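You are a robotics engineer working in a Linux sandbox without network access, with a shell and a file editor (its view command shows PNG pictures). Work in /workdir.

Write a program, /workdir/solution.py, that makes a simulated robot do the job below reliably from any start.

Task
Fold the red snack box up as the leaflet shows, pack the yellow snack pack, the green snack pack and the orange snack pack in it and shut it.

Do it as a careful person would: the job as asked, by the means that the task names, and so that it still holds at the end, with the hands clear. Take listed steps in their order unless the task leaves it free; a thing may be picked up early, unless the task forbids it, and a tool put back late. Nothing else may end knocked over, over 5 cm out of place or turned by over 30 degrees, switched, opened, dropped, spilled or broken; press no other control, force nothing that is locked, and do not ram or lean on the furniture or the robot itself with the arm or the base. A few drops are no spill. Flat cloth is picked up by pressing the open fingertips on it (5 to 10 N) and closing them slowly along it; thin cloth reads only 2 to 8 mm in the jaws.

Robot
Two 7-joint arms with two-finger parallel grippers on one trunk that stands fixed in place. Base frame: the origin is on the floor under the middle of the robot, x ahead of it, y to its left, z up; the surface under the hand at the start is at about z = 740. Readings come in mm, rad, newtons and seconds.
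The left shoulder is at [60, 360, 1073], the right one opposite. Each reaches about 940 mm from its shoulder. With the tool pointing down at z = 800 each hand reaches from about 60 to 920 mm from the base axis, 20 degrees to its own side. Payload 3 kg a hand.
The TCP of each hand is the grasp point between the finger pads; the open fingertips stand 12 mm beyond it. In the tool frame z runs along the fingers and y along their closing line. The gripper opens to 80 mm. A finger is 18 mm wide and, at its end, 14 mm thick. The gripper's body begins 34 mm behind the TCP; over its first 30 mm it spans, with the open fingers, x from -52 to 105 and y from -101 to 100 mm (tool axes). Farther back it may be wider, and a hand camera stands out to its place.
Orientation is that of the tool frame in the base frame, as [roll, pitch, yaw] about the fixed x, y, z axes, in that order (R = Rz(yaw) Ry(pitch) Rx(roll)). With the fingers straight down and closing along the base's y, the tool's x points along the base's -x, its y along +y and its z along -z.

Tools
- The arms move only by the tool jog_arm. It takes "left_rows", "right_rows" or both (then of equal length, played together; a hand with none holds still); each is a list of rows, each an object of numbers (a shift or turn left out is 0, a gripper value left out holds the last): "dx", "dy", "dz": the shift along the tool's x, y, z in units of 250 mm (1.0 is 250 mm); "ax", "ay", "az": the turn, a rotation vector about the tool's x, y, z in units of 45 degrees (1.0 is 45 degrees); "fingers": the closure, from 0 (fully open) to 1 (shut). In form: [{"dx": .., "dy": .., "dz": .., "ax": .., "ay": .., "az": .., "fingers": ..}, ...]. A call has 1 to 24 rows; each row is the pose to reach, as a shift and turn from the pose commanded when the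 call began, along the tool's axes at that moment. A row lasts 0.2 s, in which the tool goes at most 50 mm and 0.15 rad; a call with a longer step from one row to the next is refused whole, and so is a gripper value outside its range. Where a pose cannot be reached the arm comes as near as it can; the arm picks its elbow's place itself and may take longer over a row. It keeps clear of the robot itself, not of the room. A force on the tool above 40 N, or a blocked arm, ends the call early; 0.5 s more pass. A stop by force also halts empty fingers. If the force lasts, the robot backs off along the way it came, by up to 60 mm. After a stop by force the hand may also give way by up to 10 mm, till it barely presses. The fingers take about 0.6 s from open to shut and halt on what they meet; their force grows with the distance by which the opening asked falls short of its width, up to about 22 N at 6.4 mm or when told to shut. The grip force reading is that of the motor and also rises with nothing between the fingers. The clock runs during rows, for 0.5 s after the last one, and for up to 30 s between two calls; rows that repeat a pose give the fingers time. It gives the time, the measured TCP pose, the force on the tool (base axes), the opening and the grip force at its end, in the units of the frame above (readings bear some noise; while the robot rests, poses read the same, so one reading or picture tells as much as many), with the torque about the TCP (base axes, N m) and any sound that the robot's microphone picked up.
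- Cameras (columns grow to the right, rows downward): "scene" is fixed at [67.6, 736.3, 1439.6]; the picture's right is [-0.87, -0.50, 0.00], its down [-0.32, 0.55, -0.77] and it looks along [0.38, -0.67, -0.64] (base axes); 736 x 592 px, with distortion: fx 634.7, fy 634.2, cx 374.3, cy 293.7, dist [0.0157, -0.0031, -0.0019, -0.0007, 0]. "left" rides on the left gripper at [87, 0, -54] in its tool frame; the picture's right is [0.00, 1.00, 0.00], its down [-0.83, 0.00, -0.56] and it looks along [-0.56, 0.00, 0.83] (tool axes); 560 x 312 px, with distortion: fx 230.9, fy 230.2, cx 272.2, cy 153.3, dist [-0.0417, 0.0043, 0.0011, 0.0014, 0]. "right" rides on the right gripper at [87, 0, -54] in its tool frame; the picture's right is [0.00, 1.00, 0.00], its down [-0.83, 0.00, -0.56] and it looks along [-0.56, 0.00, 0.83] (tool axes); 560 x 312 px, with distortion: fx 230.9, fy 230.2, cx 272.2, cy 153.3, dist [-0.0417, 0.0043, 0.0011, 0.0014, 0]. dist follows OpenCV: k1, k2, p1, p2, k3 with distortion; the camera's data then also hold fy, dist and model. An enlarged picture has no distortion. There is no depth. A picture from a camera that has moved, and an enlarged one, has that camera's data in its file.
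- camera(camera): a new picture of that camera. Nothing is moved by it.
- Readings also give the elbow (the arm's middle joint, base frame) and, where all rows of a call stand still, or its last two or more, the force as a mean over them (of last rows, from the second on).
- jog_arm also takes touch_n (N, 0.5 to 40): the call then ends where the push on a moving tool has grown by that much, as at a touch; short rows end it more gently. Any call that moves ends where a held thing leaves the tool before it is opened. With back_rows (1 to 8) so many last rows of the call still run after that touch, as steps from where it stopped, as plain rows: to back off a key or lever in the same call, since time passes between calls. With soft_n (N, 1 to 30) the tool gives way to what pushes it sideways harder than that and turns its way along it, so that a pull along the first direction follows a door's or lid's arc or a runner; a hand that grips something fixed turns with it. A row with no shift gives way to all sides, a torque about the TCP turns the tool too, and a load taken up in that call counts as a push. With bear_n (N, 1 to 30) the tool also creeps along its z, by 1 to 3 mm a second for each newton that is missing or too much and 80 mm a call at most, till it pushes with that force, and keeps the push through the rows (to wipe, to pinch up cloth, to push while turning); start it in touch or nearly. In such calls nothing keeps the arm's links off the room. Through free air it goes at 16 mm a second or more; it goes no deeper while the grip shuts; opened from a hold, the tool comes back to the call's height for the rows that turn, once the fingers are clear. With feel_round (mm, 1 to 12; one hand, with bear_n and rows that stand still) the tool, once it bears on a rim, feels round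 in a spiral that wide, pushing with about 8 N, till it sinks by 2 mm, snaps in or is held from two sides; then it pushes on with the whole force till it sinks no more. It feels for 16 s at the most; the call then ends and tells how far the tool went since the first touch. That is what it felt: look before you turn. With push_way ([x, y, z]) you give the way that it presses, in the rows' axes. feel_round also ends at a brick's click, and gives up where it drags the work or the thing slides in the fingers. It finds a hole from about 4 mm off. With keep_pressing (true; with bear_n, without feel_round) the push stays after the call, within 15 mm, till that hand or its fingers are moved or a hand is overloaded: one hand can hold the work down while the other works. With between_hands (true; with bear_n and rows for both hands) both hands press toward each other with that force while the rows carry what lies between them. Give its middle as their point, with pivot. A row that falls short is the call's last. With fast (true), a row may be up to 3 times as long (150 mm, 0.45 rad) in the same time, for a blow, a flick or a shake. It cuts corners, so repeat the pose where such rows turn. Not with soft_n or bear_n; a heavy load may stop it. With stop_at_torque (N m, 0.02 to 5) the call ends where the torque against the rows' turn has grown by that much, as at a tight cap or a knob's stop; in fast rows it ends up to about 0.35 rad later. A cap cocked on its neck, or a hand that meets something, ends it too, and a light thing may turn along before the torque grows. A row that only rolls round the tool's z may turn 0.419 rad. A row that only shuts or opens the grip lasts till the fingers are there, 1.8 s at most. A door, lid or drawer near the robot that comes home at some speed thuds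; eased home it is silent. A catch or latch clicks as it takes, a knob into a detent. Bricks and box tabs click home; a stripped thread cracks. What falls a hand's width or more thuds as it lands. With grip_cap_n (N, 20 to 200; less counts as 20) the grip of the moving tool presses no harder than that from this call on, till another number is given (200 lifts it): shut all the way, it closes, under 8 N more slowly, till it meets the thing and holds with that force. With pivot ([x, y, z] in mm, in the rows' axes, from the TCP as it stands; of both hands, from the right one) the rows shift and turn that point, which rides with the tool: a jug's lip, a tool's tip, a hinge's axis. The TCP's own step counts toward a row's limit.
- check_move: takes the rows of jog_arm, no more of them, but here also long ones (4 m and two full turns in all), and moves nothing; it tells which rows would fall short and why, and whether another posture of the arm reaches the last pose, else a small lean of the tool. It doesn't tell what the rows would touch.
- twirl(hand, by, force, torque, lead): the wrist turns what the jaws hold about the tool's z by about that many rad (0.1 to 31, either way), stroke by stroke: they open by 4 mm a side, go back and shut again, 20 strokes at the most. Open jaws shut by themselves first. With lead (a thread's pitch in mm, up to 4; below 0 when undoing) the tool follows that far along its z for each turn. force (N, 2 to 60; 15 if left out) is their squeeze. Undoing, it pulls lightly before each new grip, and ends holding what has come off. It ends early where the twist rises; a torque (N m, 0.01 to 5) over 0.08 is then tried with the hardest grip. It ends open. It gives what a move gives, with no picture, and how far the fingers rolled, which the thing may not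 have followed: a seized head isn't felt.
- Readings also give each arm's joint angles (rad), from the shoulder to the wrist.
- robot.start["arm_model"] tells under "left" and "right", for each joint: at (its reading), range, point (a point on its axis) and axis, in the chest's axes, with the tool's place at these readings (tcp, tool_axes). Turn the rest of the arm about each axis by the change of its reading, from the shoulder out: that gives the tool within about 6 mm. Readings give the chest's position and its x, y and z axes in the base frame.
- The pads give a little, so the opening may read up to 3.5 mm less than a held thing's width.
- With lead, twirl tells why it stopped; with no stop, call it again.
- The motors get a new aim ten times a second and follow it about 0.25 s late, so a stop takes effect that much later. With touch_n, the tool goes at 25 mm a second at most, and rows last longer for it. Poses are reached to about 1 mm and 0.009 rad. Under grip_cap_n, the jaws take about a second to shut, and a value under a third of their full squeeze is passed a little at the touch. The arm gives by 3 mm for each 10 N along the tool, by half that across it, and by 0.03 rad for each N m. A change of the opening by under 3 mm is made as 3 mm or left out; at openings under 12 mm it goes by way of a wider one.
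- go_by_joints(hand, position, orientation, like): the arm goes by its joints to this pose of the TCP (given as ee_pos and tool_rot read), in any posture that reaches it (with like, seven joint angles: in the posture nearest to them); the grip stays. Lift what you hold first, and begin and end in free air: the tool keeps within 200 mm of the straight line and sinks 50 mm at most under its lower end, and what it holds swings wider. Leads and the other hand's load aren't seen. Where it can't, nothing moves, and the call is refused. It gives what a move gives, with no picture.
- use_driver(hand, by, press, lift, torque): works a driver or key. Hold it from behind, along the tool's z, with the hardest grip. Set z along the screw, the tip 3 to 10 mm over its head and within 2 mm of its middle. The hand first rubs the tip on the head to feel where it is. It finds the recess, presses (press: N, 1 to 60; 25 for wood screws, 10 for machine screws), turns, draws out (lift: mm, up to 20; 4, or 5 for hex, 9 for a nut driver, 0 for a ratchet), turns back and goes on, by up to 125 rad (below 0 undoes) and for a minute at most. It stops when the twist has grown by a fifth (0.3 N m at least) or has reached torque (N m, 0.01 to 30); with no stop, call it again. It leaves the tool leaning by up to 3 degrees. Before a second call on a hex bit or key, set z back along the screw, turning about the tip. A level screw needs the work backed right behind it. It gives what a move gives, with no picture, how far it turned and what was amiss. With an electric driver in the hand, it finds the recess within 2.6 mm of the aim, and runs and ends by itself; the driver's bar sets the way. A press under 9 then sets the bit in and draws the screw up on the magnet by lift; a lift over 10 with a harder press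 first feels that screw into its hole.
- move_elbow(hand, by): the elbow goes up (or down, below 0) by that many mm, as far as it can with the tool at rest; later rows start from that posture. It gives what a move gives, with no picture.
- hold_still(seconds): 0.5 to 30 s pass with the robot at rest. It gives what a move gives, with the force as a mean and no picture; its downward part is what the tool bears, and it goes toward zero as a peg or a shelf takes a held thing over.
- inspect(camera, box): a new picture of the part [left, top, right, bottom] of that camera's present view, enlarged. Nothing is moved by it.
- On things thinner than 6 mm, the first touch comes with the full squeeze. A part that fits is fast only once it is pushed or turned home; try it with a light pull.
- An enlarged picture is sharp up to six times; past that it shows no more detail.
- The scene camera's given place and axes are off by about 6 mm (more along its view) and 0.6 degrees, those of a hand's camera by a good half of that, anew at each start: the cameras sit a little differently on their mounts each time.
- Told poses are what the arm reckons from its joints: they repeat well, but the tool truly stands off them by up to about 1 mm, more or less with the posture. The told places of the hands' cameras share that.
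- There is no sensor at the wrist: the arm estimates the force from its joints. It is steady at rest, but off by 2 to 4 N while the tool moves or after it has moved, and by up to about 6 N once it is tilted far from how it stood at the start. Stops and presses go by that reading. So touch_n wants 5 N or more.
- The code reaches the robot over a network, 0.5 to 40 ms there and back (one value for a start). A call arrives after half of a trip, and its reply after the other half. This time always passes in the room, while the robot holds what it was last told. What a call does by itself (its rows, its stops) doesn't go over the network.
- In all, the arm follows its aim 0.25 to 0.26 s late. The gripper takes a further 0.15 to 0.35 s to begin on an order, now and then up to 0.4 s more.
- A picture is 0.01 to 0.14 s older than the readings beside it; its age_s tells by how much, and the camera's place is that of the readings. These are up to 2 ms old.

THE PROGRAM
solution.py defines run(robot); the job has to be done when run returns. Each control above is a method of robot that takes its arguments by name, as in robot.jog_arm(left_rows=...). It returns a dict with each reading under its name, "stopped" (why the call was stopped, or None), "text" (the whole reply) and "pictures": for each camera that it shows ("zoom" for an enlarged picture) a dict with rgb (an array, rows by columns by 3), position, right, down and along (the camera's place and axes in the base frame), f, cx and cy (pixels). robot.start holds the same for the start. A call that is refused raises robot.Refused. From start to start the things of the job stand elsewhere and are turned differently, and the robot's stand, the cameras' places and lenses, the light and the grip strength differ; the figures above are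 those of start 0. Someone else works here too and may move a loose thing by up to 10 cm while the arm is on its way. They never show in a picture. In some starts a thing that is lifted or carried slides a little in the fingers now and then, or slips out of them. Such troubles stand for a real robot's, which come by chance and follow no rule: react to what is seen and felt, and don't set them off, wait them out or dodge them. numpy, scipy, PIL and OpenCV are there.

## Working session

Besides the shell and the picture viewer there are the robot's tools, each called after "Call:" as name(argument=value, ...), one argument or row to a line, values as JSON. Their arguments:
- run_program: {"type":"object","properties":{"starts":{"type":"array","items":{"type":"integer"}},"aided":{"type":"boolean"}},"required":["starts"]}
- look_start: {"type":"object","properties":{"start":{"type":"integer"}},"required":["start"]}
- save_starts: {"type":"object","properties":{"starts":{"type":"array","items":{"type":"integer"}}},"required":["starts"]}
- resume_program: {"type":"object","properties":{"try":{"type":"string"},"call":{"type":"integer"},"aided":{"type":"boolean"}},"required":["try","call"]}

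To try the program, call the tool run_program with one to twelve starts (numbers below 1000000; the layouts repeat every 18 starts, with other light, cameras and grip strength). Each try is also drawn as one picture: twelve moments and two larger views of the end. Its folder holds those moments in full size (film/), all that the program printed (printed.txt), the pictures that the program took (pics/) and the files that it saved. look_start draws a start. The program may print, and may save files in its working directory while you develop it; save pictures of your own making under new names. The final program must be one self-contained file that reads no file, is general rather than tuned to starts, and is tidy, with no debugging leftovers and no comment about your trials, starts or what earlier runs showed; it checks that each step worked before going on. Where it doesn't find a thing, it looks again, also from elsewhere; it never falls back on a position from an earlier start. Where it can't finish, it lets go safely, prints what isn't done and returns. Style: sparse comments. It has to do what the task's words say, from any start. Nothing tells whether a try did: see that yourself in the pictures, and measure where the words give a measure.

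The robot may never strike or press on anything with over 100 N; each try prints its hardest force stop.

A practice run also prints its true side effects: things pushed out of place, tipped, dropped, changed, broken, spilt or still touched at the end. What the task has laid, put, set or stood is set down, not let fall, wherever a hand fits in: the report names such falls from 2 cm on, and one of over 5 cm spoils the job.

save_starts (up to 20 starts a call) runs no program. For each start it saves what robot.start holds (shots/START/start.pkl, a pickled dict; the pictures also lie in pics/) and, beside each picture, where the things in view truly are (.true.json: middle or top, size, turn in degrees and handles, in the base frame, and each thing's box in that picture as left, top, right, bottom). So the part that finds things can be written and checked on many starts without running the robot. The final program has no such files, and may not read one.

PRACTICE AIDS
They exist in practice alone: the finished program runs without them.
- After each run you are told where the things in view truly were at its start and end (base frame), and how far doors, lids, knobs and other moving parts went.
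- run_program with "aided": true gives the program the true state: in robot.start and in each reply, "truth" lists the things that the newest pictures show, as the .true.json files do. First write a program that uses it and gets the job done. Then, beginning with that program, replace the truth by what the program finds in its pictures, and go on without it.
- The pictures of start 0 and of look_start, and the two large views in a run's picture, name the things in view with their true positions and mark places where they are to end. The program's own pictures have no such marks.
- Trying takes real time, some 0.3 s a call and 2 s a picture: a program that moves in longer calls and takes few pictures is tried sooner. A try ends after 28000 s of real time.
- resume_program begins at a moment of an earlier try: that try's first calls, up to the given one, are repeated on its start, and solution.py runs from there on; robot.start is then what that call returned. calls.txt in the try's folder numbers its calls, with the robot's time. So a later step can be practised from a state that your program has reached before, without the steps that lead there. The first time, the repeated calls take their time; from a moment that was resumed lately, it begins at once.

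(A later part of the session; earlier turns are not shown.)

```bash
cd /workdir/dev && cat lib.py dbg.py fold.py
```

```text
import numpy as np
import cv2
from scipy.spatial.transform import Rotation as Rot

np.set_printoptions(precision=1, suppress=True, linewidth=200)
X, Y, Z = np.eye(3)
DOWN = np.diag([-1.0, 1.0, -1.0])
HANDS = ("left", "right")
MID_YAW = {"left": -80.0, "right": 80.0}
TIP = np.array([0.0, 0.0, 12.0])


def vec(*a):
    return np.array(a, float)


def turn(axis, deg):
    axis = np.asarray(axis, float)
    return Rot.from_rotvec(axis / np.linalg.norm(axis) * np.radians(deg)).as_matrix()


def cs(deg):
    return np.cos(np.radians(deg)), np.sin(np.radians(deg))


def wrap(deg, mid=0.0, period=360.0):
    return (deg - mid + period / 2) % period - period / 2 + mid


def attitude(yaw, lean=(0, 0)):
    """Fingers down, turned by yaw, the wrist leaning by `lean` degrees towards x and y."""
    return Rot.from_rotvec(np.radians([-lean[1], lean[0], 0])).as_matrix() @ turn(Z, yaw) @ DOWN


def yaw_lean(R, hand):
    up = -R[:, 2]
    s = np.hypot(up[0], up[1])
    lean = up[:2] / max(s, 1e-9) * np.degrees(np.arctan2(s, up[2]))
    M = Rot.from_rotvec(np.radians([lean[1], -lean[0], 0])).as_matrix() @ R @ DOWN
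    return vec(wrap(np.degrees(np.arctan2(M[1, 0], M[0, 0])), MID_YAW[hand]), *lean)


def apart(a, b):
    return np.linalg.norm(a[0] - b[0]) + 100 * np.linalg.norm(a[1] - b[1])


class Frame:
    """A level frame in the room."""

    def __init__(self, origin, yaw):
        self.o, self.yaw, self.R = np.array(origin, float), float(yaw), turn(Z, yaw)

    def world(self, p):
        return self.o + np.asarray(p, float) @ self.R.T

    def local(self, p):
        return (np.asarray(p, float) - self.o) @ self.R

    def sub(self, origin, yaw):
        return Frame(self.world(origin), self.yaw + yaw)

    def pose(self, p, yaw=0, lean=(0, 0), gap=None, tip=TIP):
        """The tool pose that puts the tool's point `tip` at p."""
        R = self.R @ attitude(yaw, lean)
        return self.world(p) - R @ np.asarray(tip, float), R, gap


ROOM = Frame((0, 0, 0), 0)


class Bot:
    def __init__(self, robot):
        self.robot = robot
        self.now = dict(robot.start)
        self.cmd = {h: self.pose(h) for h in HANDS}

    def pose(self, h):
        return (np.array(self.now[h + "_ee_pos"], float),
                Rot.from_euler("xyz", self.now[h + "_tool_rot"]).as_matrix())

    def point(self, h, tip=TIP):
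        p, R = self.pose(h)
        return p + R @ np.asarray(tip, float)

    def force(self, h):
        return np.array(self.now[h + "_ft_force"], float)

    def sync(self, h):
        self.cmd[h] = self.pose(h)

    def rows(self, h, poses):
        p0, R0 = self.cmd[h]
        out = []
        for p, R, gap in poses:
            shift = R0.T @ (p - p0) / 250
            spin = Rot.from_matrix(R0.T @ R).as_rotvec() / (np.pi / 4)
            row = dict(zip(("dx", "dy", "dz", "ax", "ay", "az"), map(float, (*shift, *spin))))
            if gap is not None:
                row["fingers"] = float(np.clip(1 - gap / 80, 0, 1))
            out.append(row)
        return out

    def path(self, h, way, step):
        p0, R0 = self.cmd[h]
        a0 = yaw_lean(R0, h)
        out = []
        for p, R, gap in way:
            a = yaw_lean(R, h)
            n = int(max(1, np.ceil(np.linalg.norm(p - p0) / step), np.ceil(np.linalg.norm(a - a0) / 7.5)))
            for k in np.arange(1, n + 1) / n:
                ak = a0 + (a - a0) * k
                out.append((p0 + (p - p0) * k, attitude(ak[0], ak[1:]), gap))
            p0, a0 = p, a
        return out

    def go(self, ways, step=40.0, carry=False, **opts):
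        paths = {h: self.path(h, w, step) for h, w in ways.items()}
        n = max(len(v) for v in paths.values())
        paths = {h: v + [v[-1]] * (n - len(v)) for h, v in paths.items()}
        i = 0
        while i < n:
            part = {h: v[i:i + 24] for h, v in paths.items()}
            self.now.update(self.robot.jog_arm(**{h + "_rows": self.rows(h, v) for h, v in part.items()}, **opts))
            self.trace(part, opts)
            for h, v in part.items():
                self.cmd[h] = v[-1][:2]
            trouble = self.now["stopped"] or ("out of reach" if "out of reach" in self.now["text"] else None)
            if trouble:
                for h in paths:
                    self.sync(h)
                if carry or "held thing left" not in trouble:
                    return trouble
                ahead = {h: v[i:] for h, v in paths.items()}
                i += max(1, min(min(range(len(v)), key=lambda k: apart(v[k], self.cmd[h])) for h, v in ahead.items()))
            else:
                i += 24
        return None

    def move(self, h, way, step=40.0, **opts):
        return self.go({h: way}, step, **opts)

    def shifted(self, h, by, gap=None):
        return self.cmd[h][0] + np.asarray(by, float), self.cmd[h][1], gap

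    def shift(self, h, by, step=40.0, gap=None, **opts):
        return self.move(h, [self.shifted(h, by, gap)], step, **opts)

    def touch(self, h, by, force=6, step=2.0):
        return self.shift(h, by, step, touch_n=force)

    def trace(self, part, opts):
        pass

SHORT = {"left side": "nS", "right side": "fS", "left front ear": "nFE", "right front ear": "fFE", "left back ear": "nBE", "right back ear": "fBE",
         "front wall": "FW", "wall top": "WT", "inner wall": "IW", "back wall": "BW", "lid": "LID", "left lid wing": "nW", "right lid wing": "fW", "lid flap": "FL"}


def _trace(self, part, opts):
    self.ncall = getattr(self, "ncall", 0) + 1
    t = self.now["text"]
    head = t[:t.find("t: ")].strip() if not t.startswith("t: ") else ""
    tail = [l for l in t.split("\n") if not l.startswith(("t:", "left_", "right_", "chest", "left joints", "right joints"))]
    msg = " ".join(l for l in tail if not l.startswith("stops so far"))
    if "bear_n" in opts and not self.now["stopped"]: msg = t[t.find("heard"):].split("\n")[0] if "heard" in t else ""
    if "held thing left" in msg and len(msg) < 125: msg = "(left tool)"
    E = self.__dict__.setdefault("E", {})
    for h in HANDS:
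        e = np.array(self.now[h + "_elbow"]); p = self.pose(h)[0]
        sh = vec(60, 360 if h == "left" else -360, 1073); w = p - 210 * self.pose(h)[1][:, 2]
        ax = (w - sh) / np.linalg.norm(w - sh); r = e - sh - ax * ((e - sh) @ ax); up = Z - ax * ax[2]
        sw = np.degrees(np.arctan2(np.cross(up, r) @ ax, up @ r)) * (-1 if h == "left" else 1)
        if abs(sw - E.get(h, 0)) > 20:
            print("   elbow t=%.0f %s swing %.0f at %s" % (self.now["t"], h, sw, e.round())); E[h] = sw
    if msg and not ("touch_n" in opts and "as much as was asked" in msg and len(msg) < 175):
        print("   ! t=%.1f" % self.now["t"], msg[:260])
    for h, v in part.items():
        e = self.pose(h)[0] - v[-1][0]
        if not self.now["stopped"] and np.linalg.norm(e) > 11:
            print("   ! t=%.1f" % self.now["t"], h, "off by", e, "F", self.force(h))
Bot.trace = _trace


def truth(b):
    T = b.__dict__.setdefault("T", {})
    b.fresh = set()
    for t in b.now.get("truth") or []:
        n = t["name"].replace("red snack box ", "").replace("order box ", "").replace("red snack ", "").replace(" snack pack", "")
        T[n] = t; b.fresh.add(n)
    return T


def true_frame(b):
    t = truth(b)["box"]
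    return Frame((t["centre"][0], t["centre"][1], 752), t["yaw"])


def st(b, tag, h=None, F=None, tip=TIP):
    T = truth(b)
    s = "%s t=%.0f" % (tag, b.now["t"])
    if h:
        s += " %s F%s" % ((F or ROOM).local(b.point(h, tip)), b.force(h))
    if "box" in T:
        s += " box %d,%d,%d y%d t%d" % (*T["box"]["centre"], T["box"]["yaw"], T["box"]["tilt"])
    s += " " + " ".join("%s=%.0f" % (SHORT[n], T[n]["now"]) for n in SHORT if n in b.fresh and abs(T[n]["now"]) > 1.5)
    print(s)


def snap(b, at=None, size=200, cam="scene"):
    if at is None:
        b.now.update(b.robot.camera(camera=cam))
        return b.now["pictures"][cam]
    if not hasattr(b, "scene"):
        b.scene = b.robot.start.get("pictures", {}).get("scene") or snap(b)
    c = b.scene
    d = np.asarray(at, float) - c["position"]
    z = d @ c["along"]
    u, v = c["cx"] + c["f"] * (d @ c["right"]) / z, c["cy"] + c["f"] * (d @ c["down"]) / z
    r = c["f"] * size / z
    box = [max(0, u - r), max(0, v - 0.8 * r), min(736, u + r), min(592, v + 0.8 * r)]
    b.now.update(b.robot.inspect(camera="scene", box=[int(x) for x in box]))
    return b.now["pictures"]["zoom"]


from scipy.spatial import cKDTree


def _box(x, y, z, s=7):
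    g = [np.linspace(a, c, max(2, int((c - a) / s) + 1)) for a, c in (x, y, z)]
    P = np.stack(np.meshgrid(*g, indexing="ij"), -1)
    m = np.ones(P.shape[:3], bool); m[1:-1, 1:-1, 1:-1] = False
    return P[m]


_a = np.radians(np.arange(0, 360, 10))
_BODY = np.vstack([_box((-30, 30), (-101, 101), (-100, -34)), _box((-52, -30), (-25, 25), (-100, -34)), _box((30, 115), (-22, 22), (-90, -45))] +
                  [np.c_[55 * np.cos(_a), 55 * np.sin(_a), np.full(36, z)] for z in range(-270, -100, 10)])


def hand_points(p, R, gap):
    f = [_box((-9, 9), sorted((s * gap / 2, s * (gap / 2 + w))), z, 5) for s in (-1, 1) for w, z in ((14, (-8, 12)), (25, (-34, -20)))]
    return p + np.vstack([_BODY] + f) @ R.T


def _clear(self, part):
    worst = (1e9, 0)
    n = len(next(iter(part.values())))
    for k in sorted(set(range(0, n, 3)) | {n - 1}):
        P = []
        for h in HANDS:
            p, R, g = part[h][k] if h in part else (*self.pose(h), None)
            P.append((p, R, self.now[h + "_opening"] if g is None else g))
        if np.linalg.norm(P[0][0] - P[1][0]) > 400: continue
        d = cKDTree(hand_points(*P[0])).query(hand_points(*P[1]), distance_upper_bound=40)[0].min()
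        worst = min(worst, (d, k))
    if worst[0] < 6: print("   HANDS %.0f mm apart, row %d, t=%.1f" % (*worst, self.now["t"]))


def _trace2(self, part, opts):
    _trace(self, part, opts); _clear(self, part)
Bot.trace = _trace2


def tag(b, name):
    pass

OUTER = (0, 14, 12)


def hold(b, h, pose, force=28, above=60):
    p, R, gap = pose
    b.move(h, [(p + above * Z, R, gap), (p + 7 * Z, R, gap)])
    b.touch(h, -16 * Z, 7, 3)
    b.move(h, [b.shifted(h, 0)] * 5, bear_n=force, keep_pressing=True, push_way=list(R.T @ -Z))


def release(b, h, by=(0, 0, 70)):
    b.move(h, [b.shifted(h, 12 * Z), b.shifted(h, by)])
    b.sync(h)


def drag(b, h, F, G):
    p, R, gap = F.pose((0, 0, 3), 0, gap=80)
    b.move(h, [(p + 60 * Z, R, gap), (p + 7 * Z, R, gap)])
    b.touch(h, -16 * Z, 7, 3)
    z = F.local(b.point(h))[2]
    b.move(h, [F.pose((0, 0, z - 3)), G.pose((0, 0, z - 3))], 10)
    b.shift(h, 60 * Z)


def fold_panel(b, h, H, width, top, other):
    """H: origin on the hinge, x towards the fixed panel."""
    tip = vec(-9, -14, 12)
    at = lambda x, z, lean=0, yaw=90: H.pose((x, 9, z), yaw, (-lean, 0), 0, tip)
    b.move(h, [at(-width - 8, 70), at(-width - 8, 6)])
    b.touch(h, -10 * Z)
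    z0 = H.local(b.point(h, tip))[2]

    def arc(a):
        c, s = cs(a)
        r = width - np.interp(a, (0, 30, 75), (5, 5.5, 8.5))
        back = np.interp(a, (45, 90, 130), (0, 1.5, 0))
        return at(-r * c - back * s, np.interp(a, (30, 75), (z0, 1.5)) + r * s - back * c,
                  np.interp(a, (15, 50), (0, 20)), np.interp(a, (55, 115), (90, 0)))
    b.move(h, [at(-width - 6, z0 + 0.3), arc(0.2)], 2.5); st(b, "in z0=%.1f hold%s" % (z0, b.force(other)), h, H, tip)
    b.move(h, [arc(a) for a in (3, 6, 10, 15, 20, 25, 30, 36, 42, 48, 55)]); st(b, "up hold%s" % b.force(other), h, H, tip)
    b.move(h, [arc(a) for a in np.arange(60, 116, 5)]); st(b, "115 hold%s" % b.force(other), h, H, tip)
    b.move(h, [arc(a) for a in np.linspace(122, top, 9)]); st(b, "top T%s" % b.now[h + "_ft_torque"], h, H, tip)
    b.now.update(b.robot.hold_still(seconds=3)); st(b, "held", h, H, tip)
    b.move(h, [arc(a) for a in np.linspace(top, 115, 5)] + [at(-14, 42, 20, 0), at(-20, 100, 20, 0)], 12); st(b, "rest")


def fold_pair(b, F, v, hinge, width):
    tag(b, "go near")
    b.go({"left": [F.pose((hinge - 37, v, 110), -180, (20, 0), 80)], "right": [F.pose((-hinge - width - 30, v - 60, 110), 90, gap=0)]})
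    hold(b, "left", F.pose((hinge - 37, v, 5), -180, (20, 0), 80), 22)
    tag(b, "near")
    fold_panel(b, "right", F.sub((-hinge, v, 0), 0), width, 168, "left")
    tag(b, "go far")
    release(b, "left")
    b.go({"left": [F.pose((120, v + 30, 100), -180, (20, 0), 0), F.pose((140, v + 30, 100), -90)], "right": [F.pose((41 - hinge, v, 100), 0, (-15, 0), 80)]})
    hold(b, "right", F.pose((41 - hinge, v, 4.5), 0, (-15, 0), 80), 22)
    tag(b, "far")
    fold_panel(b, "left", F.sub((hinge, v, 0), 180), width, 168, "right")
    release(b, "right")


def fold_ear(b, h, F, su, sv, yaw, side=88, start=-30, top=160):
    """su, sv: the corner's signs."""
    c, s = cs(side)
    up, inward = vec(su * c, 0, s), vec(-su * s, 0, c)

    def at(a, gap, height=24):
        r = np.interp(a, (60, 120), (40, 52 if sv < 0 else 49))
        p = vec(su * 86.5, sv * 88.4, 1.5) + height * up + r * (sv * cs(a)[0] * Y + cs(a)[1] * inward)
        return F.pose(p, yaw + su * sv * a, (su * (90 - side), 0), gap)
    b.move(h, [at(start, 40, 80), at(start, 40)], 25)
    b.move(h, [at(start, 6)])
    b.move(h, [at(a, 6) for a in np.linspace(start, top, 27)]); st(b, "ear top", h, F)
    b.now.update(b.robot.hold_still(seconds=4)); st(b, "held", h, F)
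    b.move(h, [at(a, 6) for a in np.linspace(top, 100, 10)])
    b.move(h, [at(100, 36)])
    b.move(h, [at(100, 36, 85)]); st(b, "ear rest")


def fold_ears(b):
    F = true_frame(b)
    b.go({"left": [F.pose((0, 230, 120), -90, gap=80)], "right": [F.pose((-100, -130, 100), 90, gap=34)]})
    hold(b, "left", F.pose((0, 200, 3), -90, (0, 15), gap=80), 20)
    fold_ear(b, "right", true_frame(b), -1, -1, 90)
    fold_ear(b, "right", true_frame(b), 1, -1, 90)
    release(b, "left")
    F = true_frame(b)
    b.go({"right": [F.pose((0, -150, 100), 90, gap=80)], "left": [F.pose((-100, 130, 100), -90, gap=34)]})
    hold(b, "right", F.pose((0, -170, 3), 90, (0, -15), gap=80), 20)
    fold_ear(b, "left", true_frame(b), -1, 1, -90)
    fold_ear(b, "left", true_frame(b), 1, 1, -90)
    F = true_frame(b)
    for su in (-1, 1):
        at = lambda u, z: F.pose((su * u, 10, z), -90, (su * 15, 0), 0, (0, -14 * su, 10))
        b.move("left", [at(106, 90), at(106, 38), at(86, 38)], 15); st(b, "nudge", "left", F)
        b.move("left", [at(106, 38), at(106, 90)], 25); st(b, "nudged")
    release(b, "right")
```

```bash
cd /workdir/dev && cat pack.py lid.py e9.py k1.py fake.py
```

```text
def stow(b, F, P, v, goal, offset=0):
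    """P: the pack's frame on its top face, x along it."""
    h = "right"
    tag(b, "pick")
    yaw = wrap(P.yaw, 90, 180) - P.yaw
    at = lambda z, gap: P.pose((offset, 0, z), yaw, gap=gap)
    b.move(h, [at(90, 54), at(8, 54)])
    b.move(h, [at(-14, 54)], 6, touch_n=8)
    b.move(h, [at(-14, 38)] * 3); st(b, "grip %.1f %.0fN" % (b.now[h + "_opening"], b.now[h + "_grasp_force"]), h)
    tag(b, "place")
    end = 180 * round((P.yaw + yaw) / 180)
    to = lambda v, z, gap=None: F.pose((offset * cs(end - yaw)[0], v, z), end, gap=gap)
    b.move(h, [at(90, None), to(v, 100), to(v, 16)], carry=True)
    b.move(h, [to(v, 6)], 2, touch_n=6); st(b, "set", h, F)
    b.move(h, [b.shifted(h, 0, 50)] * 3)
    if goal != v:
        push = lambda v, z: F.pose((0, v + 21 + 14, z), end, gap=0)
        b.move(h, [to(v, 60), push(v + 6, 60), push(v + 6, 10)], 20)
        b.move(h, [push(goal, 10), push(goal + 5, 10)], 8)
    b.shift(h, 100 * Z)


def crease_flap(b, F):
    tag(b, "go flap")
    b.go({"left": [F.pose((20, 400, 120), 0, (12, 0), 0)], "right": [F.pose((-20, 150, 130), 90, gap=50)]})
    hold(b, "right", F.pose((0, 172, 3), 90, (0, -10), gap=50, tip=(9, 0, 12)), 22, above=90)
    tag(b, "flap")
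    h, H, width, tip = "left", F.sub((10, 313.8, 0), -90), 39.2, (-9, -14, 12)
    at = lambda x, z, k=0: H.pose((x, 0, z), 90, (-20 * k, 12), 0, tip)
    b.move(h, [at(-width - 8, 70), at(-width - 8, 6)])
    b.touch(h, -10 * Z)
    z0 = H.local(b.point(h, tip))[2]

    def arc(a):
        c, s = cs(a)
        r = width - np.interp(a, (0, 30, 75), (4, 5.5, 8.5))
        back = np.interp(a, (45, 90), (0, 1.5))
        return at(-r * c - back * s, np.interp(a, (30, 75), (z0, 1.5)) + r * s - back * c, np.interp(a, (15, 50), (0, 1)))
    b.move(h, [at(-width - 6, z0 + 0.3), arc(0.2)], 2.5); st(b, "in z0=%.1f" % z0, h, H, tip)
    b.move(h, [arc(a) for a in (3, 6, 10, 15, 20, 25, 30, 36, 42, 48, 55)] + [arc(a) for a in np.linspace(62, 118, 9)]); st(b, "top", h, H, tip)
    b.move(h, [arc(a) for a in np.linspace(110, 70, 5)] + [at(-36, 30, 1), at(-50, 70, 1)], 12); st(b, "rest")
    release(b, "right", (0, 0, 110))


def pinch_front(b, F):
    b.move("right", [F.pose((0, -88, 110), 0, gap=22), F.pose((0, -88, 60), 0, gap=22)])
    b.move("right", [F.pose((0, -88, 26), 0, gap=22)], 15)
    b.move("right", [b.shifted("right", 0, 0)] * 3)


def carry_box(b, G):
    b.move("right", [G.pose((0, -88, 26.3), 0)], 15)


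def free_front(b):
    b.move("right", [b.shifted("right", 0, 20)] * 3)
    b.shift("right", 40 * Z)


def on_lid(wall, lid, s, out=0.0):
    """(v, z) of the point s along the lid from its hinge and `out` off its middle plane."""
    c, n = cs(wall + lid)
    return vec(91.8, 1.5) + 49 * vec(*cs(wall)) + s * vec(c, n) + out * vec(n, -c)


def on_flap(wall, lid, flap, d):
    c, n = cs(wall + lid + flap)
    return on_lid(wall, lid, 173) + d * vec(c, n) + 1.5 * vec(n, -c)


def shut(b, F):
    tag(b, "raise")
    h = "left"
    A = lambda vz, lean, gap=0, side=10: F.pose((0, *vz), 0, (side, lean), gap, (-9, -gap / 2 - 14, 12))
    wall = lambda a: (a - min(a / 2, 11), min(a / 2, 11))
    b.move(h, [A((375, 90), 40), A((360, 22), 40)])
    b.move(h, [A(on_flap(0, 0, 55, 20) + (5, 0), 40), A(on_flap(0, 0, 74, 20), 40)], 4); st(b, "on flap", h, F)
    for angles in ((4, 8, 12, 16, 22, 28, 34, 40), (46, 52, 58, 64, 70, 76)):
        b.move(h, [A(on_flap(*wall(a), 72, 20), np.interp(a, (0, 40, 76), (40, 35, 35))) for a in angles]); st(b, "a=%d" % angles[-1], h, F)
    b.move(h, [A(on_lid(*wall(78), 176, 3), 35), A(on_lid(*wall(80), 155, 1.5), 35)], 8); st(b, "slid", h, F)
    b.move(h, [A(on_lid(*wall(a), 155, 1.5), 35) for a in (86, 92, 98)] + [A(on_lid(90, a, 155, 1.5), 35) for a in (14, 20)]); st(b, "20", h, F)
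    snap(b, F.world((0, 50, 100)), 200)
    b.move(h, [A(on_lid(90, a, s, 1.5), 38) for a, s in ((26, 145), (32, 130), (38, 112), (44, 95))], 15); st(b, "44", h, F)
    snap(b, F.world((0, 50, 100)), 200)
    tag(b, "handover")
    free_front(b); st(b, "free")
    b.move("right", [F.pose((0, -170, 90), 0, gap=0), F.pose((0, -170, 150), 90, (0, -10), 0)])
    B = lambda vz, lean, gap, side=0: F.pose((0, *vz), 0, (side, lean), gap, (0, -gap / 2, 12))
    b.move(h, [A(on_lid(90, 50, 80, 1.5), 38, 0, 5), A(on_lid(90, 56, 66, 1.5), 38, 0, 0)], 15); st(b, "56", h, F)

    def straddle(lid, slack):
        p = on_lid(90, lid, 46, 1.5)
        q = vec(94.2 + slack, 33)
        d = q - p
        lean = np.degrees(np.arctan2(-d[1], d[0]))
        return p, lean, np.hypot(*d)
    def pose(lid, slack):
        p, lean, gap = straddle(lid, slack)
        return F.pose((0, *p), 0, (0, lean), gap, (0, -gap / 2, 12))
    b.move(h, [pose(60, 10)], 8); st(b, "straddle 60", h, F)
    b.move(h, [pose(66, 1)], 4); st(b, "straddle 66", h, F)
    snap(b, F.world((0, 0, 60)), 180)
    tag(b, "tuck")
    C = lambda vz: F.pose((0, *vz), 90, (0, -10), 0, (-9, 0, 12))
    b.move("right", [C(on_flap(90, 66, 55, 21) + (-10, 30)), C(on_flap(90, 66, 55, 21) + (-3, 5))], 20)
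    b.move("right", [C(on_flap(90, 66, a, 21)) for a in np.linspace(58, 100, 8)]); st(b, "flap in", "right", F)
    snap(b, F.world((0, 0, 60)), 180)
    steps = np.linspace(68, 80, 7)
    b.go({"right": [C(on_flap(90, a, 100, 21)) for a in steps], "left": [pose(a, 1) for a in steps]}); st(b, "tucked", "right", F)
    b.move("right", [C(on_flap(90, 80, 100, 21) + (-14, 3)), C((-100, 105)), C((-50, 105))], 15); st(b, "off", "right", F)
    snap(b, F.world((0, 0, 60)), 180)
    b.move("right", [C(on_lid(90, a, 150, 1.5)) for a in np.linspace(77, 88, 8)]); st(b, "88", "right", F)
    b.touch("right", -12 * Z, 10); st(b, "home", "right", F)
    b.move(h, [b.shifted(h, F.R @ vec(0, 20, 15)), b.shifted(h, F.R @ vec(0, 120, 130))]); st(b, "left off")
    b.shift("right", 100 * Z); st(b, "right off")

def run(robot):
    b = Bot(robot)
    F = true_frame(b); T = truth(b)
    b.move("left", [ROOM.pose((470, 420, 1000), 0)])
    for n, v, goal in (("yellow", -34, -34), ("green", 26, 0), ("orange", 60, 44)):
        t = T[n]
        stow(b, F, Frame(vec(*t["centre"]) + 10 * Z, t["yaw"]), v, goal)
    snap(b, cam="right"); T = truth(b); print([(F.local(T[n]["centre"]), T[n]["yaw"]) for n in ("yellow", "green", "orange")]); F = true_frame(b)
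    G = Frame((495 - 70, -80, 752), 0)
    pinch_front(b, F); carry_box(b, G); free_front(b); b.shift("right", 60 * Z); snap(b); st(b, "dragged")
    fold_pair(b, G, 205, 82, 39)
    crease_flap(b, G)
    b.go({"right": [G.pose((0, -150, 150), 0)], "left": [G.pose((20, 450, 200), 0)]})
    snap(b, G.world((0, 150, 0)), 250); st(b, "end")
import sys; from fake import *
for f in ('lib.py','fold.py','lid.py','pack.py'): exec(open(f).read())
def st(*a): pass
def snap(*a,**k): pass
def tag(b,n): b.robot.tag=n
for bx,by in ((495,70),(432,208),(445,220),(539,168),(636,160)):
    r=Fake(); b=Bot(r); G=Frame((bx-70,max(by-265,-80),752),0)
    b.go({"left":[ROOM.pose((470,420,1000),0)],"right":[G.pose((0,-88,120),0)]})
    fold_pair(b,G,205,82,39); crease_flap(b,G)
    tag(b,'drag3'); pinch_front(b,G); G=Frame((min(bx-5,max(bx-70,470)),G.o[1],752),0); carry_box(b,G); shut(b,G)
    r.report('%d %d'%(bx,by))
"""Kinematic stand-in for the robot: reports reach, joint margins and arm-arm clearance."""
import pickle, numpy as np
from scipy.spatial.transform import Rotation as Rot
from scipy.spatial import cKDTree
ST = pickle.load(open('/workdir/shots/4/start.pkl', 'rb'))
CH = np.array([0, 0, 1073.])

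def rot(a, t):
    K = np.array([[0, -a[2], a[1]], [a[2], 0, -a[0]], [-a[1], a[0], 0]])
    return np.eye(3) + np.sin(t) * K + (1 - np.cos(t)) * K @ K

def seg(a, b, r, s=12):
    n = max(2, int(np.linalg.norm(b - a) / s))
    return np.c_[a + np.linspace(0, 1, n)[:, None] * (b - a), np.full(n, r)]

def boxp(x, y, z, s=10):
    g = [np.linspace(a, c, max(2, int((c - a) / s) + 1)) for a, c in (x, y, z)]
    P = np.stack(np.meshgrid(*g, indexing="ij"), -1)
    m = np.ones(P.shape[:3], bool); m[1:-1, 1:-1, 1:-1] = False
    return P[m]
BODY = np.vstack([boxp((-28, 28), (-101, 101), (-100, -34)), boxp((-52, -30), (-25, 25), (-100, -34)), boxp((30, 115), (-22, 22), (-90, -48))])

class Arm:
    def __init__(s, h):
        m = ST['arm_model'][h]; s.h = h
        s.at = np.array(m['at']); s.rng = np.array(m['range']); s.P = np.array(m['point']) + CH
        s.A = np.array(m['axis']); s.A /= np.linalg.norm(s.A, axis=1)[:, None]
        s.tcp = np.array(m['tcp']) + CH; s.R0 = np.array(m['tool_axes']).T
        s.q = s.at.copy(); P, A = s.P, s.A
        s.caps = [(2, seg(P[1], P[1] + A[2] * 250, 62)), (3, seg(P[3] - 60 * A[3], P[3] + 60 * A[3], 60)),
                  (4, seg(P[4] - A[4] * 330, P[4] - A[4] * 200, 60)), (4, seg(P[4] - A[4] * 200 + 75 * A[5], P[4] - A[4] * 30 + 90 * A[5], 35)),
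                  (5, seg(P[5] - 10 * A[5], P[5] + 80 * A[5], 50)), (5, seg(P[5], P[6] - 107 * A[6], 48)), (5, seg(P[6] - 145 * A[6], P[6] - 10 * A[6], 46))]
    def fk(s, q):
        R, t = np.eye(3), np.zeros(3); T = []; ax = []; pt = []
        for i in range(7):
            a, p = R @ s.A[i], R @ s.P[i] + t
            Ri = rot(a, q[i] - s.at[i]); R, t = Ri @ R, Ri @ (t - p) + p
            T.append((R, t)); ax.append(a); pt.append(p)
        return R @ s.tcp + t, R @ s.R0, np.array(ax), np.array(pt), T
    def swing(s, pt):
        ax = pt[4] - pt[0]; ax /= np.linalg.norm(ax); r = pt[3] - pt[0]; r = r - ax * (r @ ax); up = np.array([0, 0, 1.]) - ax * ax[2]
        return np.arctan2(np.cross(up, r) @ ax, up @ r) * (-1 if s.h == 'left' else 1)
    def ik(s, p, R, sw=0.1):
        q = s.q
        for it in range(25):
            tp, tR, ax, pt, _ = s.fk(q)
            e = np.r_[(p - tp) / 300, Rot.from_matrix(R @ tR.T).as_rotvec(), 0.1 * (sw * (-1 if s.h == 'right' else 1) - q[2])]
            if np.abs(e).max() < 2e-3: break
            J = np.vstack([np.cross(ax, tp - pt).T / 300, ax.T, np.zeros(7)])
            J[6, 2] = 0.1
            dq = J.T @ np.linalg.solve(J @ J.T + 1e-4 * np.eye(7), e)
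            q = np.clip(q + dq / max(1, np.abs(dq).max() / 0.3), *s.rng.T)
        s.q = q
        s.err = np.linalg.norm(s.fk(q)[0] - p) + 100 * np.linalg.norm(Rot.from_matrix(R @ s.fk(q)[1].T).as_rotvec())
    def spheres(s, gap):
        p, R, ax, pt, T = s.fk(s.q)
        out = [np.c_[c[:, :3] @ T[i][0].T + T[i][1], c[:, 3]] for i, c in s.caps]
        f = [boxp((-9, 9), sorted((k * gap / 2, k * (gap / 2 + w))), z) for k in (-1, 1) for w, z in ((14, (-8, 12)), (25, (-34, -20)))]
        return np.vstack(out), p + np.vstack([BODY] + f) @ R.T

def clearance(a, b):
    (Sa, Ha), (Sb, Hb) = a, b
    d = {'arms': (np.linalg.norm(Sa[:, None, :3] - Sb[None, :, :3], axis=2) - Sa[:, None, 3] - Sb[None, :, 3]).min()}
    ta, tb = cKDTree(Ha), cKDTree(Hb)
    d['Larm-Rhand'] = (tb.query(Sa[:, :3])[0] - Sa[:, 3]).min(); d['Rarm-Lhand'] = (ta.query(Sb[:, :3])[0] - Sb[:, 3]).min()
    d['hands'] = ta.query(Hb, distance_upper_bound=60)[0].min()
    return d

class Fake:
    class Refused(Exception): pass
    def __init__(s, sw=0.0):
        s.arm = {h: Arm(h) for h in ('left', 'right')}; s.sw = sw; s.t = 0; s.log = {}; s.tag = ''
        s.cmd = {h: a.fk(a.q)[:2] for h, a in s.arm.items()}; s.gap = {h: 80. for h in s.arm}
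        for a in s.arm.values(): a.err = 0
        s.start = s.read()
    def read(s):
        r = {'stopped': None, 'text': 't: ', 't': s.t, 'pictures': {}}
        for h, a in s.arm.items():
            r.update({h + '_ee_pos': s.cmd[h][0], h + '_tool_rot': Rot.from_matrix(s.cmd[h][1]).as_euler('xyz'), h + '_ft_force': [0, 0, 0], h + '_ft_torque': [0, 0, 0],
                      h + '_opening': s.gap[h], h + '_grasp_force': 0, h + '_elbow': a.fk(a.q)[3][3], h + '_joint angles': a.q})
        return r
    def note(s):
        L = s.log.setdefault(s.tag, {})
        d = clearance(*[s.arm[h].spheres(s.gap[h]) for h in s.arm])
        for h, a in s.arm.items():
            m = np.degrees(np.minimum(a.q - a.rng[:, 0], a.rng[:, 1] - a.q))
            d['%s q%d' % (h[0].upper(), m.argmin() + 1)] = m.min(); d[h[0].upper() + ' miss'] = -a.err
            d[h[0].upper() + ' reach'] = 719 - np.linalg.norm(a.fk(a.q)[3][4] - a.P[0])
        for k, v in d.items(): L[k] = min(L.get(k, 1e9), v)
    def jog_arm(s, left_rows=None, right_rows=None, **o):
        rows = {h: r for h, r in (('left', left_rows), ('right', right_rows)) if r}
        n = len(next(iter(rows.values()))); base = dict(s.cmd)
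        if 'touch_n' in o: n = max(1, int(n * 0.55))
        for k in range(n):
            for h, r in rows.items():
                g = lambda *ks: np.array([r[k].get(x, 0) for x in ks])
                p0, R0 = base[h]
                s.cmd[h] = p0 + R0 @ g('dx', 'dy', 'dz') * 250, R0 @ Rot.from_rotvec(g('ax', 'ay', 'az') * np.pi / 4).as_matrix()
                if 'fingers' in r[k]: s.gap[h] = 80 * (1 - r[k]['fingers'])
                if k % 2 == 0 or k == n - 1: s.arm[h].ik(*s.cmd[h], s.sw)
            if k % 2 == 0 or k == n - 1: s.note()
        s.t += 0.2 * n + 0.5
        return s.read()
    def hold_still(s, seconds): s.t += seconds; return s.read()
    def report(s, title):
        out = []
        for tag, L in s.log.items():
            lim = lambda k: -3 if 'miss' in k else 8 if k == 'hands' else 10 if ' q' in k else 12 if 'reach' in k else 25
            bad = ['%s %.0f' % (k, v) for k, v in L.items() if v < lim(k)]
            if bad and tag: out.append('[%s: %s]' % (tag, ', '.join(bad)))
        print(title, ' '.join(out) or 'ok')
```

```bash
cd /workdir/dev && ./build.sh lib.py dbg.py fold.py lid.py pack.py e9.py && ls ../runs | tail -5 && cat e4.py e6.py e8.py
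```

```text
033_start4
034_start4
035_start4
036_start4
037_start4

def run(robot):
    b = Bot(robot)
    F = true_frame(b)
    b.go({"left": [F.pose((15, 130, 150), -180, gap=80)], "right": [F.pose((0, -215, 100), 0, gap=0)]})
    hold(b, "left", F.pose((15, 128, 3), -180, gap=80), 22, above=80)
    snap(b, F.world((0, -100, 20)), 150)
    h = "right"; U = -12
    at = lambda v, z, lean=0, g=0: F.pose((U, v, z), 0, (0, lean), g, (0, g / 2 + 14, 12))
    b.move(h, [at(-202, 70), at(-202, 6)])
    b.touch(h, -12 * Z)
    z0 = F.local(b.point(h))[2]
    b.move(h, [at(-200, z0 + 0.3), at(-190, z0 + 0.1)], 2.5); st(b, "in", h, F)
    def arc(a, g=0):
        r = np.interp(a, (0, 20, 30, 40, 50, 60, 75), (98.7, 99.5, 99.5, 98, 94, 90, 88))
        return at(-91.3 - r * cs(a)[0], z0 + r * cs(a)[1], -min(30, a), g)
    for angles in ((2, 4, 7, 10, 14, 18), (22, 26, 30, 35, 40, 45, 50, 55)):
        b.move(h, [arc(a) for a in angles])
        st(b, "arc %d" % angles[-1], h, F)
    gap = 60
    C = (0, gap / 2 + 14, 12)
    b.move(h, [b.shifted(h, 0, gap)] * 2)
    b.move(h, [arc(a, gap) for a in (72, 78, 84, 90)])
    snap(b, cam="right"); st(b, "90", h, F, C)
    for v, z, g in ((-78, 85, 60), (-66, 78, 60), (-60, 70, 50), (-55, 64, 43), (-49, 60, 38)):
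        if b.move(h, [at(v, z, -30, g)], 7): return
        st(b, "%s" % ((v, z, g),), h, F, (0, g / 2 + 14, 12))
    snap(b, cam="right")
    B = lambda z, lean, g, v=-92.8: F.pose((U, v, z), 0, (0, -lean), g, (0, -g / 2, 12))
    for p in ((30, 27, 38), (26, 22, 38), (20, 14, 34), (14, 8, 26), (14, 4, 18)):
        if b.move(h, [B(*p)], 4): break
        snap(b, cam="right"); st(b, "%s" % (p,), h, F)
    else:
        p, R, _ = B(14, 0, 9)
        b.move(h, [(p, R, 12)] * 2, 4); st(b, "gap %.1f" % b.now["right_opening"], h, F)
        b.move(h, [(p, R, 0)] * 3, 4)
        snap(b, cam="right"); st(b, "gap %.1f" % b.now["right_opening"], h, F)
        b.move(h, [b.shifted(h, 0, 30)] * 3); st(b, "open", h, F)
        b.shift(h, 80 * Z)
        snap(b, cam="right"); st(b, "end", h, F)
        release(b, "left"); st(b, "released")

def run(robot):
    b = Bot(robot)
    F = true_frame(b)
    b.go({"left": [F.pose((15, 130, 150), -180, gap=80)], "right": [F.pose((-40, -100, 100), 150, gap=30)]})
    hold(b, "left", F.pose((15, 128, 3), -180, gap=80), 15, above=80)
    h = "right"
    for su, top, wait in ((-1, 160, 0), (1, 160, 4)):
        sv = -1; yaw = 90; side = 88
        c, s = cs(side)
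        up, inward = vec(su * c, 0, s), vec(-su * s, 0, c)
        def at(a, gap, height=24, r=54):
            p = vec(su * 86.5, sv * 88.4, 1.5) + height * up + r * (sv * cs(a)[0] * Y + cs(a)[1] * inward)
            return F.pose(p, yaw + su * sv * a, (su * (90 - side), 0), gap)
        b.move(h, [at(73, 30, 80), at(73, 30)], 25)
        snap(b, cam="right"); st(b, "start")
        b.move(h, [at(73, 6)])
        b.move(h, [at(a, 6) for a in np.linspace(80, top, 14)]); st(b, "top", h, F)
        if wait: b.now.update(robot.hold_still(seconds=wait)); st(b, "held", h, F)
        b.move(h, [at(a, 6) for a in np.linspace(top, 100, 9)])
        b.move(h, [at(100, 40)] * 2); st(b, "free from 100")
        for a in (88, 75):
            b.move(h, [at(a, 40), at(a, 40)]); b.move(h, [at(a, 5)] * 2); st(b, "caged")
            b.move(h, [at(a, 40)] * 2); st(b, "free from %d" % a)
        b.move(h, [at(75, 40, 85)])

def run(robot):
    b = Bot(robot)
    F = true_frame(b); h = "right"
    for u in (-46, 46):
        P = lambda z: F.pose((u, -78.5, z), 90, (0, 0), 0)
        b.move(h, [P(100), P(58)])
        b.touch(h, -10 * Z, 7); snap(b, cam="right"); st(b, "touch", h, F)
        b.move(h, [b.shifted(h, 0)] * 8, bear_n=15); st(b, "press", h, F); print(b.now["text"][-300:])
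        b.move(h, [b.shifted(h, 0)] * 8, bear_n=25); st(b, "press", h, F)
        b.move(h, [P(100)]); st(b, "up")
    b.go({"right": [F.pose((0, -300, 150), 0)], "left": [F.pose((-100, 400, 250), 0)]})
    snap(b, F.o, 200); st(b, "end")
```

Call:
resume_program(
  try="036_start4",
  call=142,
  aided=true,
)

```text
start 4: the program ran to its end; ended at 418 s after 77 calls; force stops 1, the hardest at 48 N; side effects: none; picture: runs/038_start4/film.png
truly, at the start (base frame, mm): red snack box middle [495.0, 63.0, 753.0], turned 0.0 degrees; yellow snack pack middle [547.0, -252.0, 762.0], turned 86.0 degrees; red snack box inside top [495.0, 65.0, 755.0], turned 0.0 degrees; green snack pack middle [651.0, -264.0, 762.0], turned 78.0 degrees; orange snack pack middle [365.0, -304.0, 762.0], turned 155.0 degrees; red snack box left side middle [384.0, 63.0, 753.0], turned to 0.0 degrees (shut 90.0, open 0.0); order box board middle [495.0, 70.0, 746.0], turned -90.0 degrees; red snack box left back ear middle [384.0, 179.0, 753.0], turned to 0.0 degrees (shut 90.0, open 0.0); red snack box left front ear middle [384.0, -54.0, 753.0], turned to -0.0 degrees (shut 90.0, open 0.0); red snack box inner wall middle [495.0, -108.0, 753.0], turned to 0.0 degrees (shut 90.0, open 0.0); red snack box back wall middle [495.0, 180.0, 753.0], turned to -0.0 degrees (shut 90.0, open 0.0); red snack box front wall middle [495.0, -53.0, 753.0], turned to -0.0 degrees (shut 90.0, open 0.0); red snack box wall top middle [495.0, -81.0, 753.0], turned to -0.0 degrees (shut 90.0, open 0.0); red snack box right side middle [606.0, 64.0, 753.0], turned to 0.0 degrees (shut 90.0, open 0.0); red snack box left lid wing middle [394.0, 294.0, 753.0], turned to 0.0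 degrees (shut 90.0, open 0.0); red snack box right back ear middle [606.0, 179.0, 753.0], turned to 0.0 degrees (shut 90.0, open 0.0)
truly, at the end (base frame, mm): red snack box middle [420.0, -82.0, 753.0], turned 3.0 degrees; yellow snack pack middle [423.0, -125.0, 765.0], turned 3.0 degrees; red snack box inside top [420.0, -81.0, 755.0], turned 3.0 degrees; green snack pack middle [421.0, -83.0, 765.0], turned 3.0 degrees; orange snack pack middle [419.0, -36.0, 765.0], turned -178.0 degrees; red snack box wall top middle [425.0, -171.0, 802.0], turned to 93.1 degrees (shut 90.0, open 0.0); red snack box front wall middle [425.0, -174.0, 778.0], turned to 89.4 degrees (shut 90.0, open 0.0); red snack box inner wall middle [425.0, -167.0, 778.0], turned to 86.0 degrees (shut 90.0, open 0.0); red snack box left front ear middle [368.0, -173.0, 778.0], turned to 89.6 degrees (shut 90.0, open 0.0); red snack box left side middle [334.0, -87.0, 778.0], turned to 89.9 degrees (shut 90.0, open 0.0); red snack box right side middle [507.0, -78.0, 778.0], turned to 89.9 degrees (shut 90.0, open 0.0); red snack box lid flap middle [404.0, 242.0, 770.0], turned to 55.9 degrees (shut 90.0, open 0.0); red snack box left back ear middle [357.0, 3.0, 778.0], turned to 88.9 degrees (shut 90.0, open 0.0); red snack box right back ear middle [475.0, 9.0, 778.0], turned to 88.8 degrees (shut 90.0, open 0.0); red snack box right lid wing middle [496.0, 152.0, 772.0], turned to 74.9 degrees (shut 90.0, open 0.0); red snack box back wall middle [415.0, 34.0, 753.0], turned to -0.0 degrees (shut 90.0, open 0.0)
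truly, parts that move: red snack box left side turns from 90 (shut) to 0 (open) degrees: 0 at the start, 0 to 89.9 on the way, 89.9 at the end; red snack box left back ear turns from 90 (shut) to 0 (open) degrees: 0 at the start, 0 to 89 on the way, 88.9 at the end; red snack box left front ear turns from 90 (shut) to 0 (open) degrees: -0 at the start, -0 to 89.6 on the way, 89.6 at the end; red snack box inner wall turns from 90 (shut) to 0 (open) degrees: 0 at the start, 0 to 86.2 on the way, 86 at the end; red snack box back wall turns from 90 (shut) to 0 (open) degrees: -0 at the start, -0.1 to 0.2 on the way, -0 at the end; red snack box front wall turns from 90 (shut) to 0 (open) degrees: -0 at the start, -0 to 89.5 on the way, 89.4 at the end; red snack box wall top turns from 90 (shut) to 0 (open) degrees: -0 at the start, -0 to 94.4 on the way, 93.1 at the end; red snack box right side turns from 90 (shut) to 0 (open) degrees: 0 at the start, 0 to 89.9 on the way, 89.9 at the end
WT=94 IW=85
[(array([  1.5, -44. ,  13. ]), -2.0), (array([ 1.1, -2. , 13. ]), -2.0), (array([ 0.4, 45. , 13. ]), 178.0)]
dragged t=329 box 425,-80,753 y0 t0 nS=90 fS=90 fFE=90 nBE=89 fBE=89 FW=89 WT=93 IW=86
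in z0=-4.2 hold[-3.5  1.  20.9] t=345 [-37.9   8.4  -3.8] F[-6.7 -0.6 -0.1] box 426,-81,754 y0 t0 nS=90 fS=90 fFE=90 nBE=89 fBE=89
   elbow t=348 right swing -25 at [  25. -111. 1282.]
up hold[ 1.   2.5 24. ] t=348 [-22.8   8.1  25.1] F[-8.6 -1.  -0.9] box 429,-81,754 y0 t0 nS=90 fS=90 fFE=90 nBE=89 fBE=89 nW=44
115 hold[ 2.6  1.9 20.4] t=351 [ 8.8  8.8 30. ] F[-5.6  0.5 -0.3] box 429,-81,754 y0 t0 nS=90 fS=90 fFE=90 nBE=89 fBE=89 nW=102
top T[0.24, -0.18, -0.11] t=353 [29.8  8.5 12.5] F[-1.8  0.4  8.8] box 429,-81,753 y0 t0 nS=90 fS=90 fFE=90 nBE=89 fBE=89 nW=160
held t=357 [29.8  8.5 12.3] F[-2.   0.2  8.6] box 429,-81,753 y0 t0 nS=90 fS=90 fFE=90 nBE=89 fBE=89 nW=161
rest t=360 box 429,-81,754 y0 t0 nS=90 fS=90 fFE=90 nBE=89 fBE=89 nW=92
in z0=0.4 hold[-6.9 -3.3 23.3] t=374 [-41.4   7.8   2.4] F[14.7  1.1  0. ] box 427,-80,754 y0 t0 nS=90 fS=90 nBE=89 fBE=89 IW=86 nW=92 fW=3
up hold[-6.2 -3.6 21.4] t=376 [-25.9   7.9  32.2] F[14.   4.4  6.1] box 427,-80,754 y0 t0 nS=90 fS=90 nBE=89 fBE=89 IW=86 nW=92 fW=50
   elbow t=380 left swing 23 at [ 306.  351. 1287.]
   ! t=379.5 left off by [ 5.4  3.1 11.9] F [ 1.3 12.2 31.1]
115 hold[-7.4 -3.1 23.7] t=380 [ 6.9  5.8 41.5] F[ 1.3 12.2 31.1] box 426,-80,754 y0 t0 nS=90 fS=90 fFE=90 nBE=89 fBE=89 nW=92 fW=98
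   ! t=380.8 stopped in row 4 (left hand): the force on the tool passed its limit at 48 N (the readings are from after the stop); the commanded pose is now the measured one
top T[0.06, -0.09, -0.19] t=381 [15.5  6.6 40.1] F[1.9 0.4 1.3] box 421,-82,753 y3 t0 nS=90 fS=90 fFE=90 nBE=89 fBE=89 nW=92 fW=94
held t=384 [16.   7.  39.3] F[ 3.2 -2.   0.8] box 421,-82,753 y3 t0 nS=90 fS=90 fFE=90 nBE=89 fBE=89 nW=92 fW=94
rest t=388 box 420,-82,753 y3 t0 nS=90 fS=90 fFE=90 nBE=89 fBE=89 nW=92 fW=75
   elbow t=395 left swing -0 at [ 142.  351. 1389.]
in z0=0.4 t=406 [-38.4   0.2   0.3] F[-0.6 11.8 -1.8] box 420,-82,753 y3 t0 nS=90 fS=90 nBE=89 fBE=89 IW=86 nW=92 fW=75
top t=410 [12.6  1.5 29.8] F[1.1 5.5 2. ] box 420,-82,753 y3 t0 nS=90 fS=90 nBE=89 fBE=89 IW=86 nW=92 fW=75 FL=114
rest t=413 box 421,-82,753 y3 t0 nS=90 fS=90 nBE=89 fBE=89 IW=86 nW=92 fW=75 FL=56
   elbow t=418 right swing 14 at [ 107. -428. 1389.]
end t=418 box 420,-82,753 y3 t0 nS=90 fS=90 nFE=90 fFE=90 nBE=89 fBE=89 FW=89 WT=93 IW=86 fW=75 FL=56
```

```bash
cd /workdir && head -20 runs/038_start4/printed.txt && ls runs/038_start4/pics | tail
```

```text
grip 41.4 8N t=266 [ 548.3 -251.8  758.5] F[-0.1  0.1  1. ] box 464,83,754 y-2 t0 fS=90 nBE=89 FW=89 WT=94 IW=85
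set t=272 [  0.6 -33.7   9.5] F[ 0.6 -1.3  1.4] box 464,83,753 y-2 t0 nS=90 fS=90 nBE=89 fBE=89 FW=89 WT=94 IW=85
grip 41.1 8N t=281 [ 651.  -264.2  757.5] F[-0.8  0.1  0.9] box 464,82,753 y-2 t0 nBE=89 fBE=89 FW=90 WT=94 IW=85
set t=287 [ 0.2 26.3  8.3] F[ 1.3 -0.7  1.3] box 464,82,753 y-2 t0 nS=90 fS=90 nBE=89 fBE=89 FW=90 WT=94 IW=85
grip 41.4 8N t=302 [ 364.4 -304.1  758.2] F[-1.   1.5  0.7] box 464,82,753 y-2 t0 nS=90 nBE=89 fBE=89 FW=90 WT=94 IW=85
set t=308 [ 0.8 59.8  9.2] F[ 0.3  0.3 -0.3] box 464,82,753 y-2 t0 nS=90 fS=90 nBE=89 fBE=89 FW=90 WT=94 IW=85
[(array([  1.5, -44. ,  13. ]), -2.0), (array([ 1.1, -2. , 13. ]), -2.0), (array([ 0.4, 45. , 13. ]), 178.0)]
dragged t=329 box 425,-80,753 y0 t0 nS=90 fS=90 fFE=90 nBE=89 fBE=89 FW=89 WT=93 IW=86
in z0=-4.2 hold[-3.5  1.  20.9] t=345 [-37.9   8.4  -3.8] F[-6.7 -0.6 -0.1] box 426,-81,754 y0 t0 nS=90 fS=90 fFE=90 nBE=89 fBE=89
   elbow t=348 right swing -25 at [  25. -111. 1282.]
up hold[ 1.   2.5 24. ] t=348 [-22.8   8.1  25.1] F[-8.6 -1.  -0.9] box 429,-81,754 y0 t0 nS=90 fS=90 fFE=90 nBE=89 fBE=89 nW=44
115 hold[ 2.6  1.9 20.4] t=351 [ 8.8  8.8 30. ] F[-5.6  0.5 -0.3] box 429,-81,754 y0 t0 nS=90 fS=90 fFE=90 nBE=89 fBE=89 nW=102
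top T[0.24, -0.18, -0.11] t=353 [29.8  8.5 12.5] F[-1.8  0.4  8.8] box 429,-81,753 y0 t0 nS=90 fS=90 fFE=90 nBE=89 fBE=89 nW=160
held t=357 [29.8  8.5 12.3] F[-2.   0.2  8.6] box 429,-81,753 y0 t0 nS=90 fS=90 fFE=90 nBE=89 fBE=89 nW=161
rest t=360 box 429,-81,754 y0 t0 nS=90 fS=90 fFE=90 nBE=89 fBE=89 nW=92
in z0=0.4 hold[-6.9 -3.3 23.3] t=374 [-41.4   7.8   2.4] F[14.7  1.1  0. ] box 427,-80,754 y0 t0 nS=90 fS=90 nBE=89 fBE=89 IW=86 nW=92 fW=3
up hold[-6.2 -3.6 21.4] t=376 [-25.9   7.9  32.2] F[14.   4.4  6.1] box 427,-80,754 y0 t0 nS=90 fS=90 nBE=89 fBE=89 IW=86 nW=92 fW=50
   elbow t=380 left swing 23 at [ 306.  351. 1287.]
   ! t=379.5 left off by [ 5.4  3.1 11.9] F [ 1.3 12.2 31.1]
115 hold[-7.4 -3.1 23.7] t=380 [ 6.9  5.8 41.5] F[ 1.3 12.2 31.1] box 426,-80,754 y0 t0 nS=90 fS=90 fFE=90 nBE=89 fBE=89 nW=92 fW=98
182_zoom.json
182_zoom.png
212_right.json
212_right.png
222_scene.json
222_scene.png
266_scene.json
266_scene.png
267_zoom.json
267_zoom.png
```

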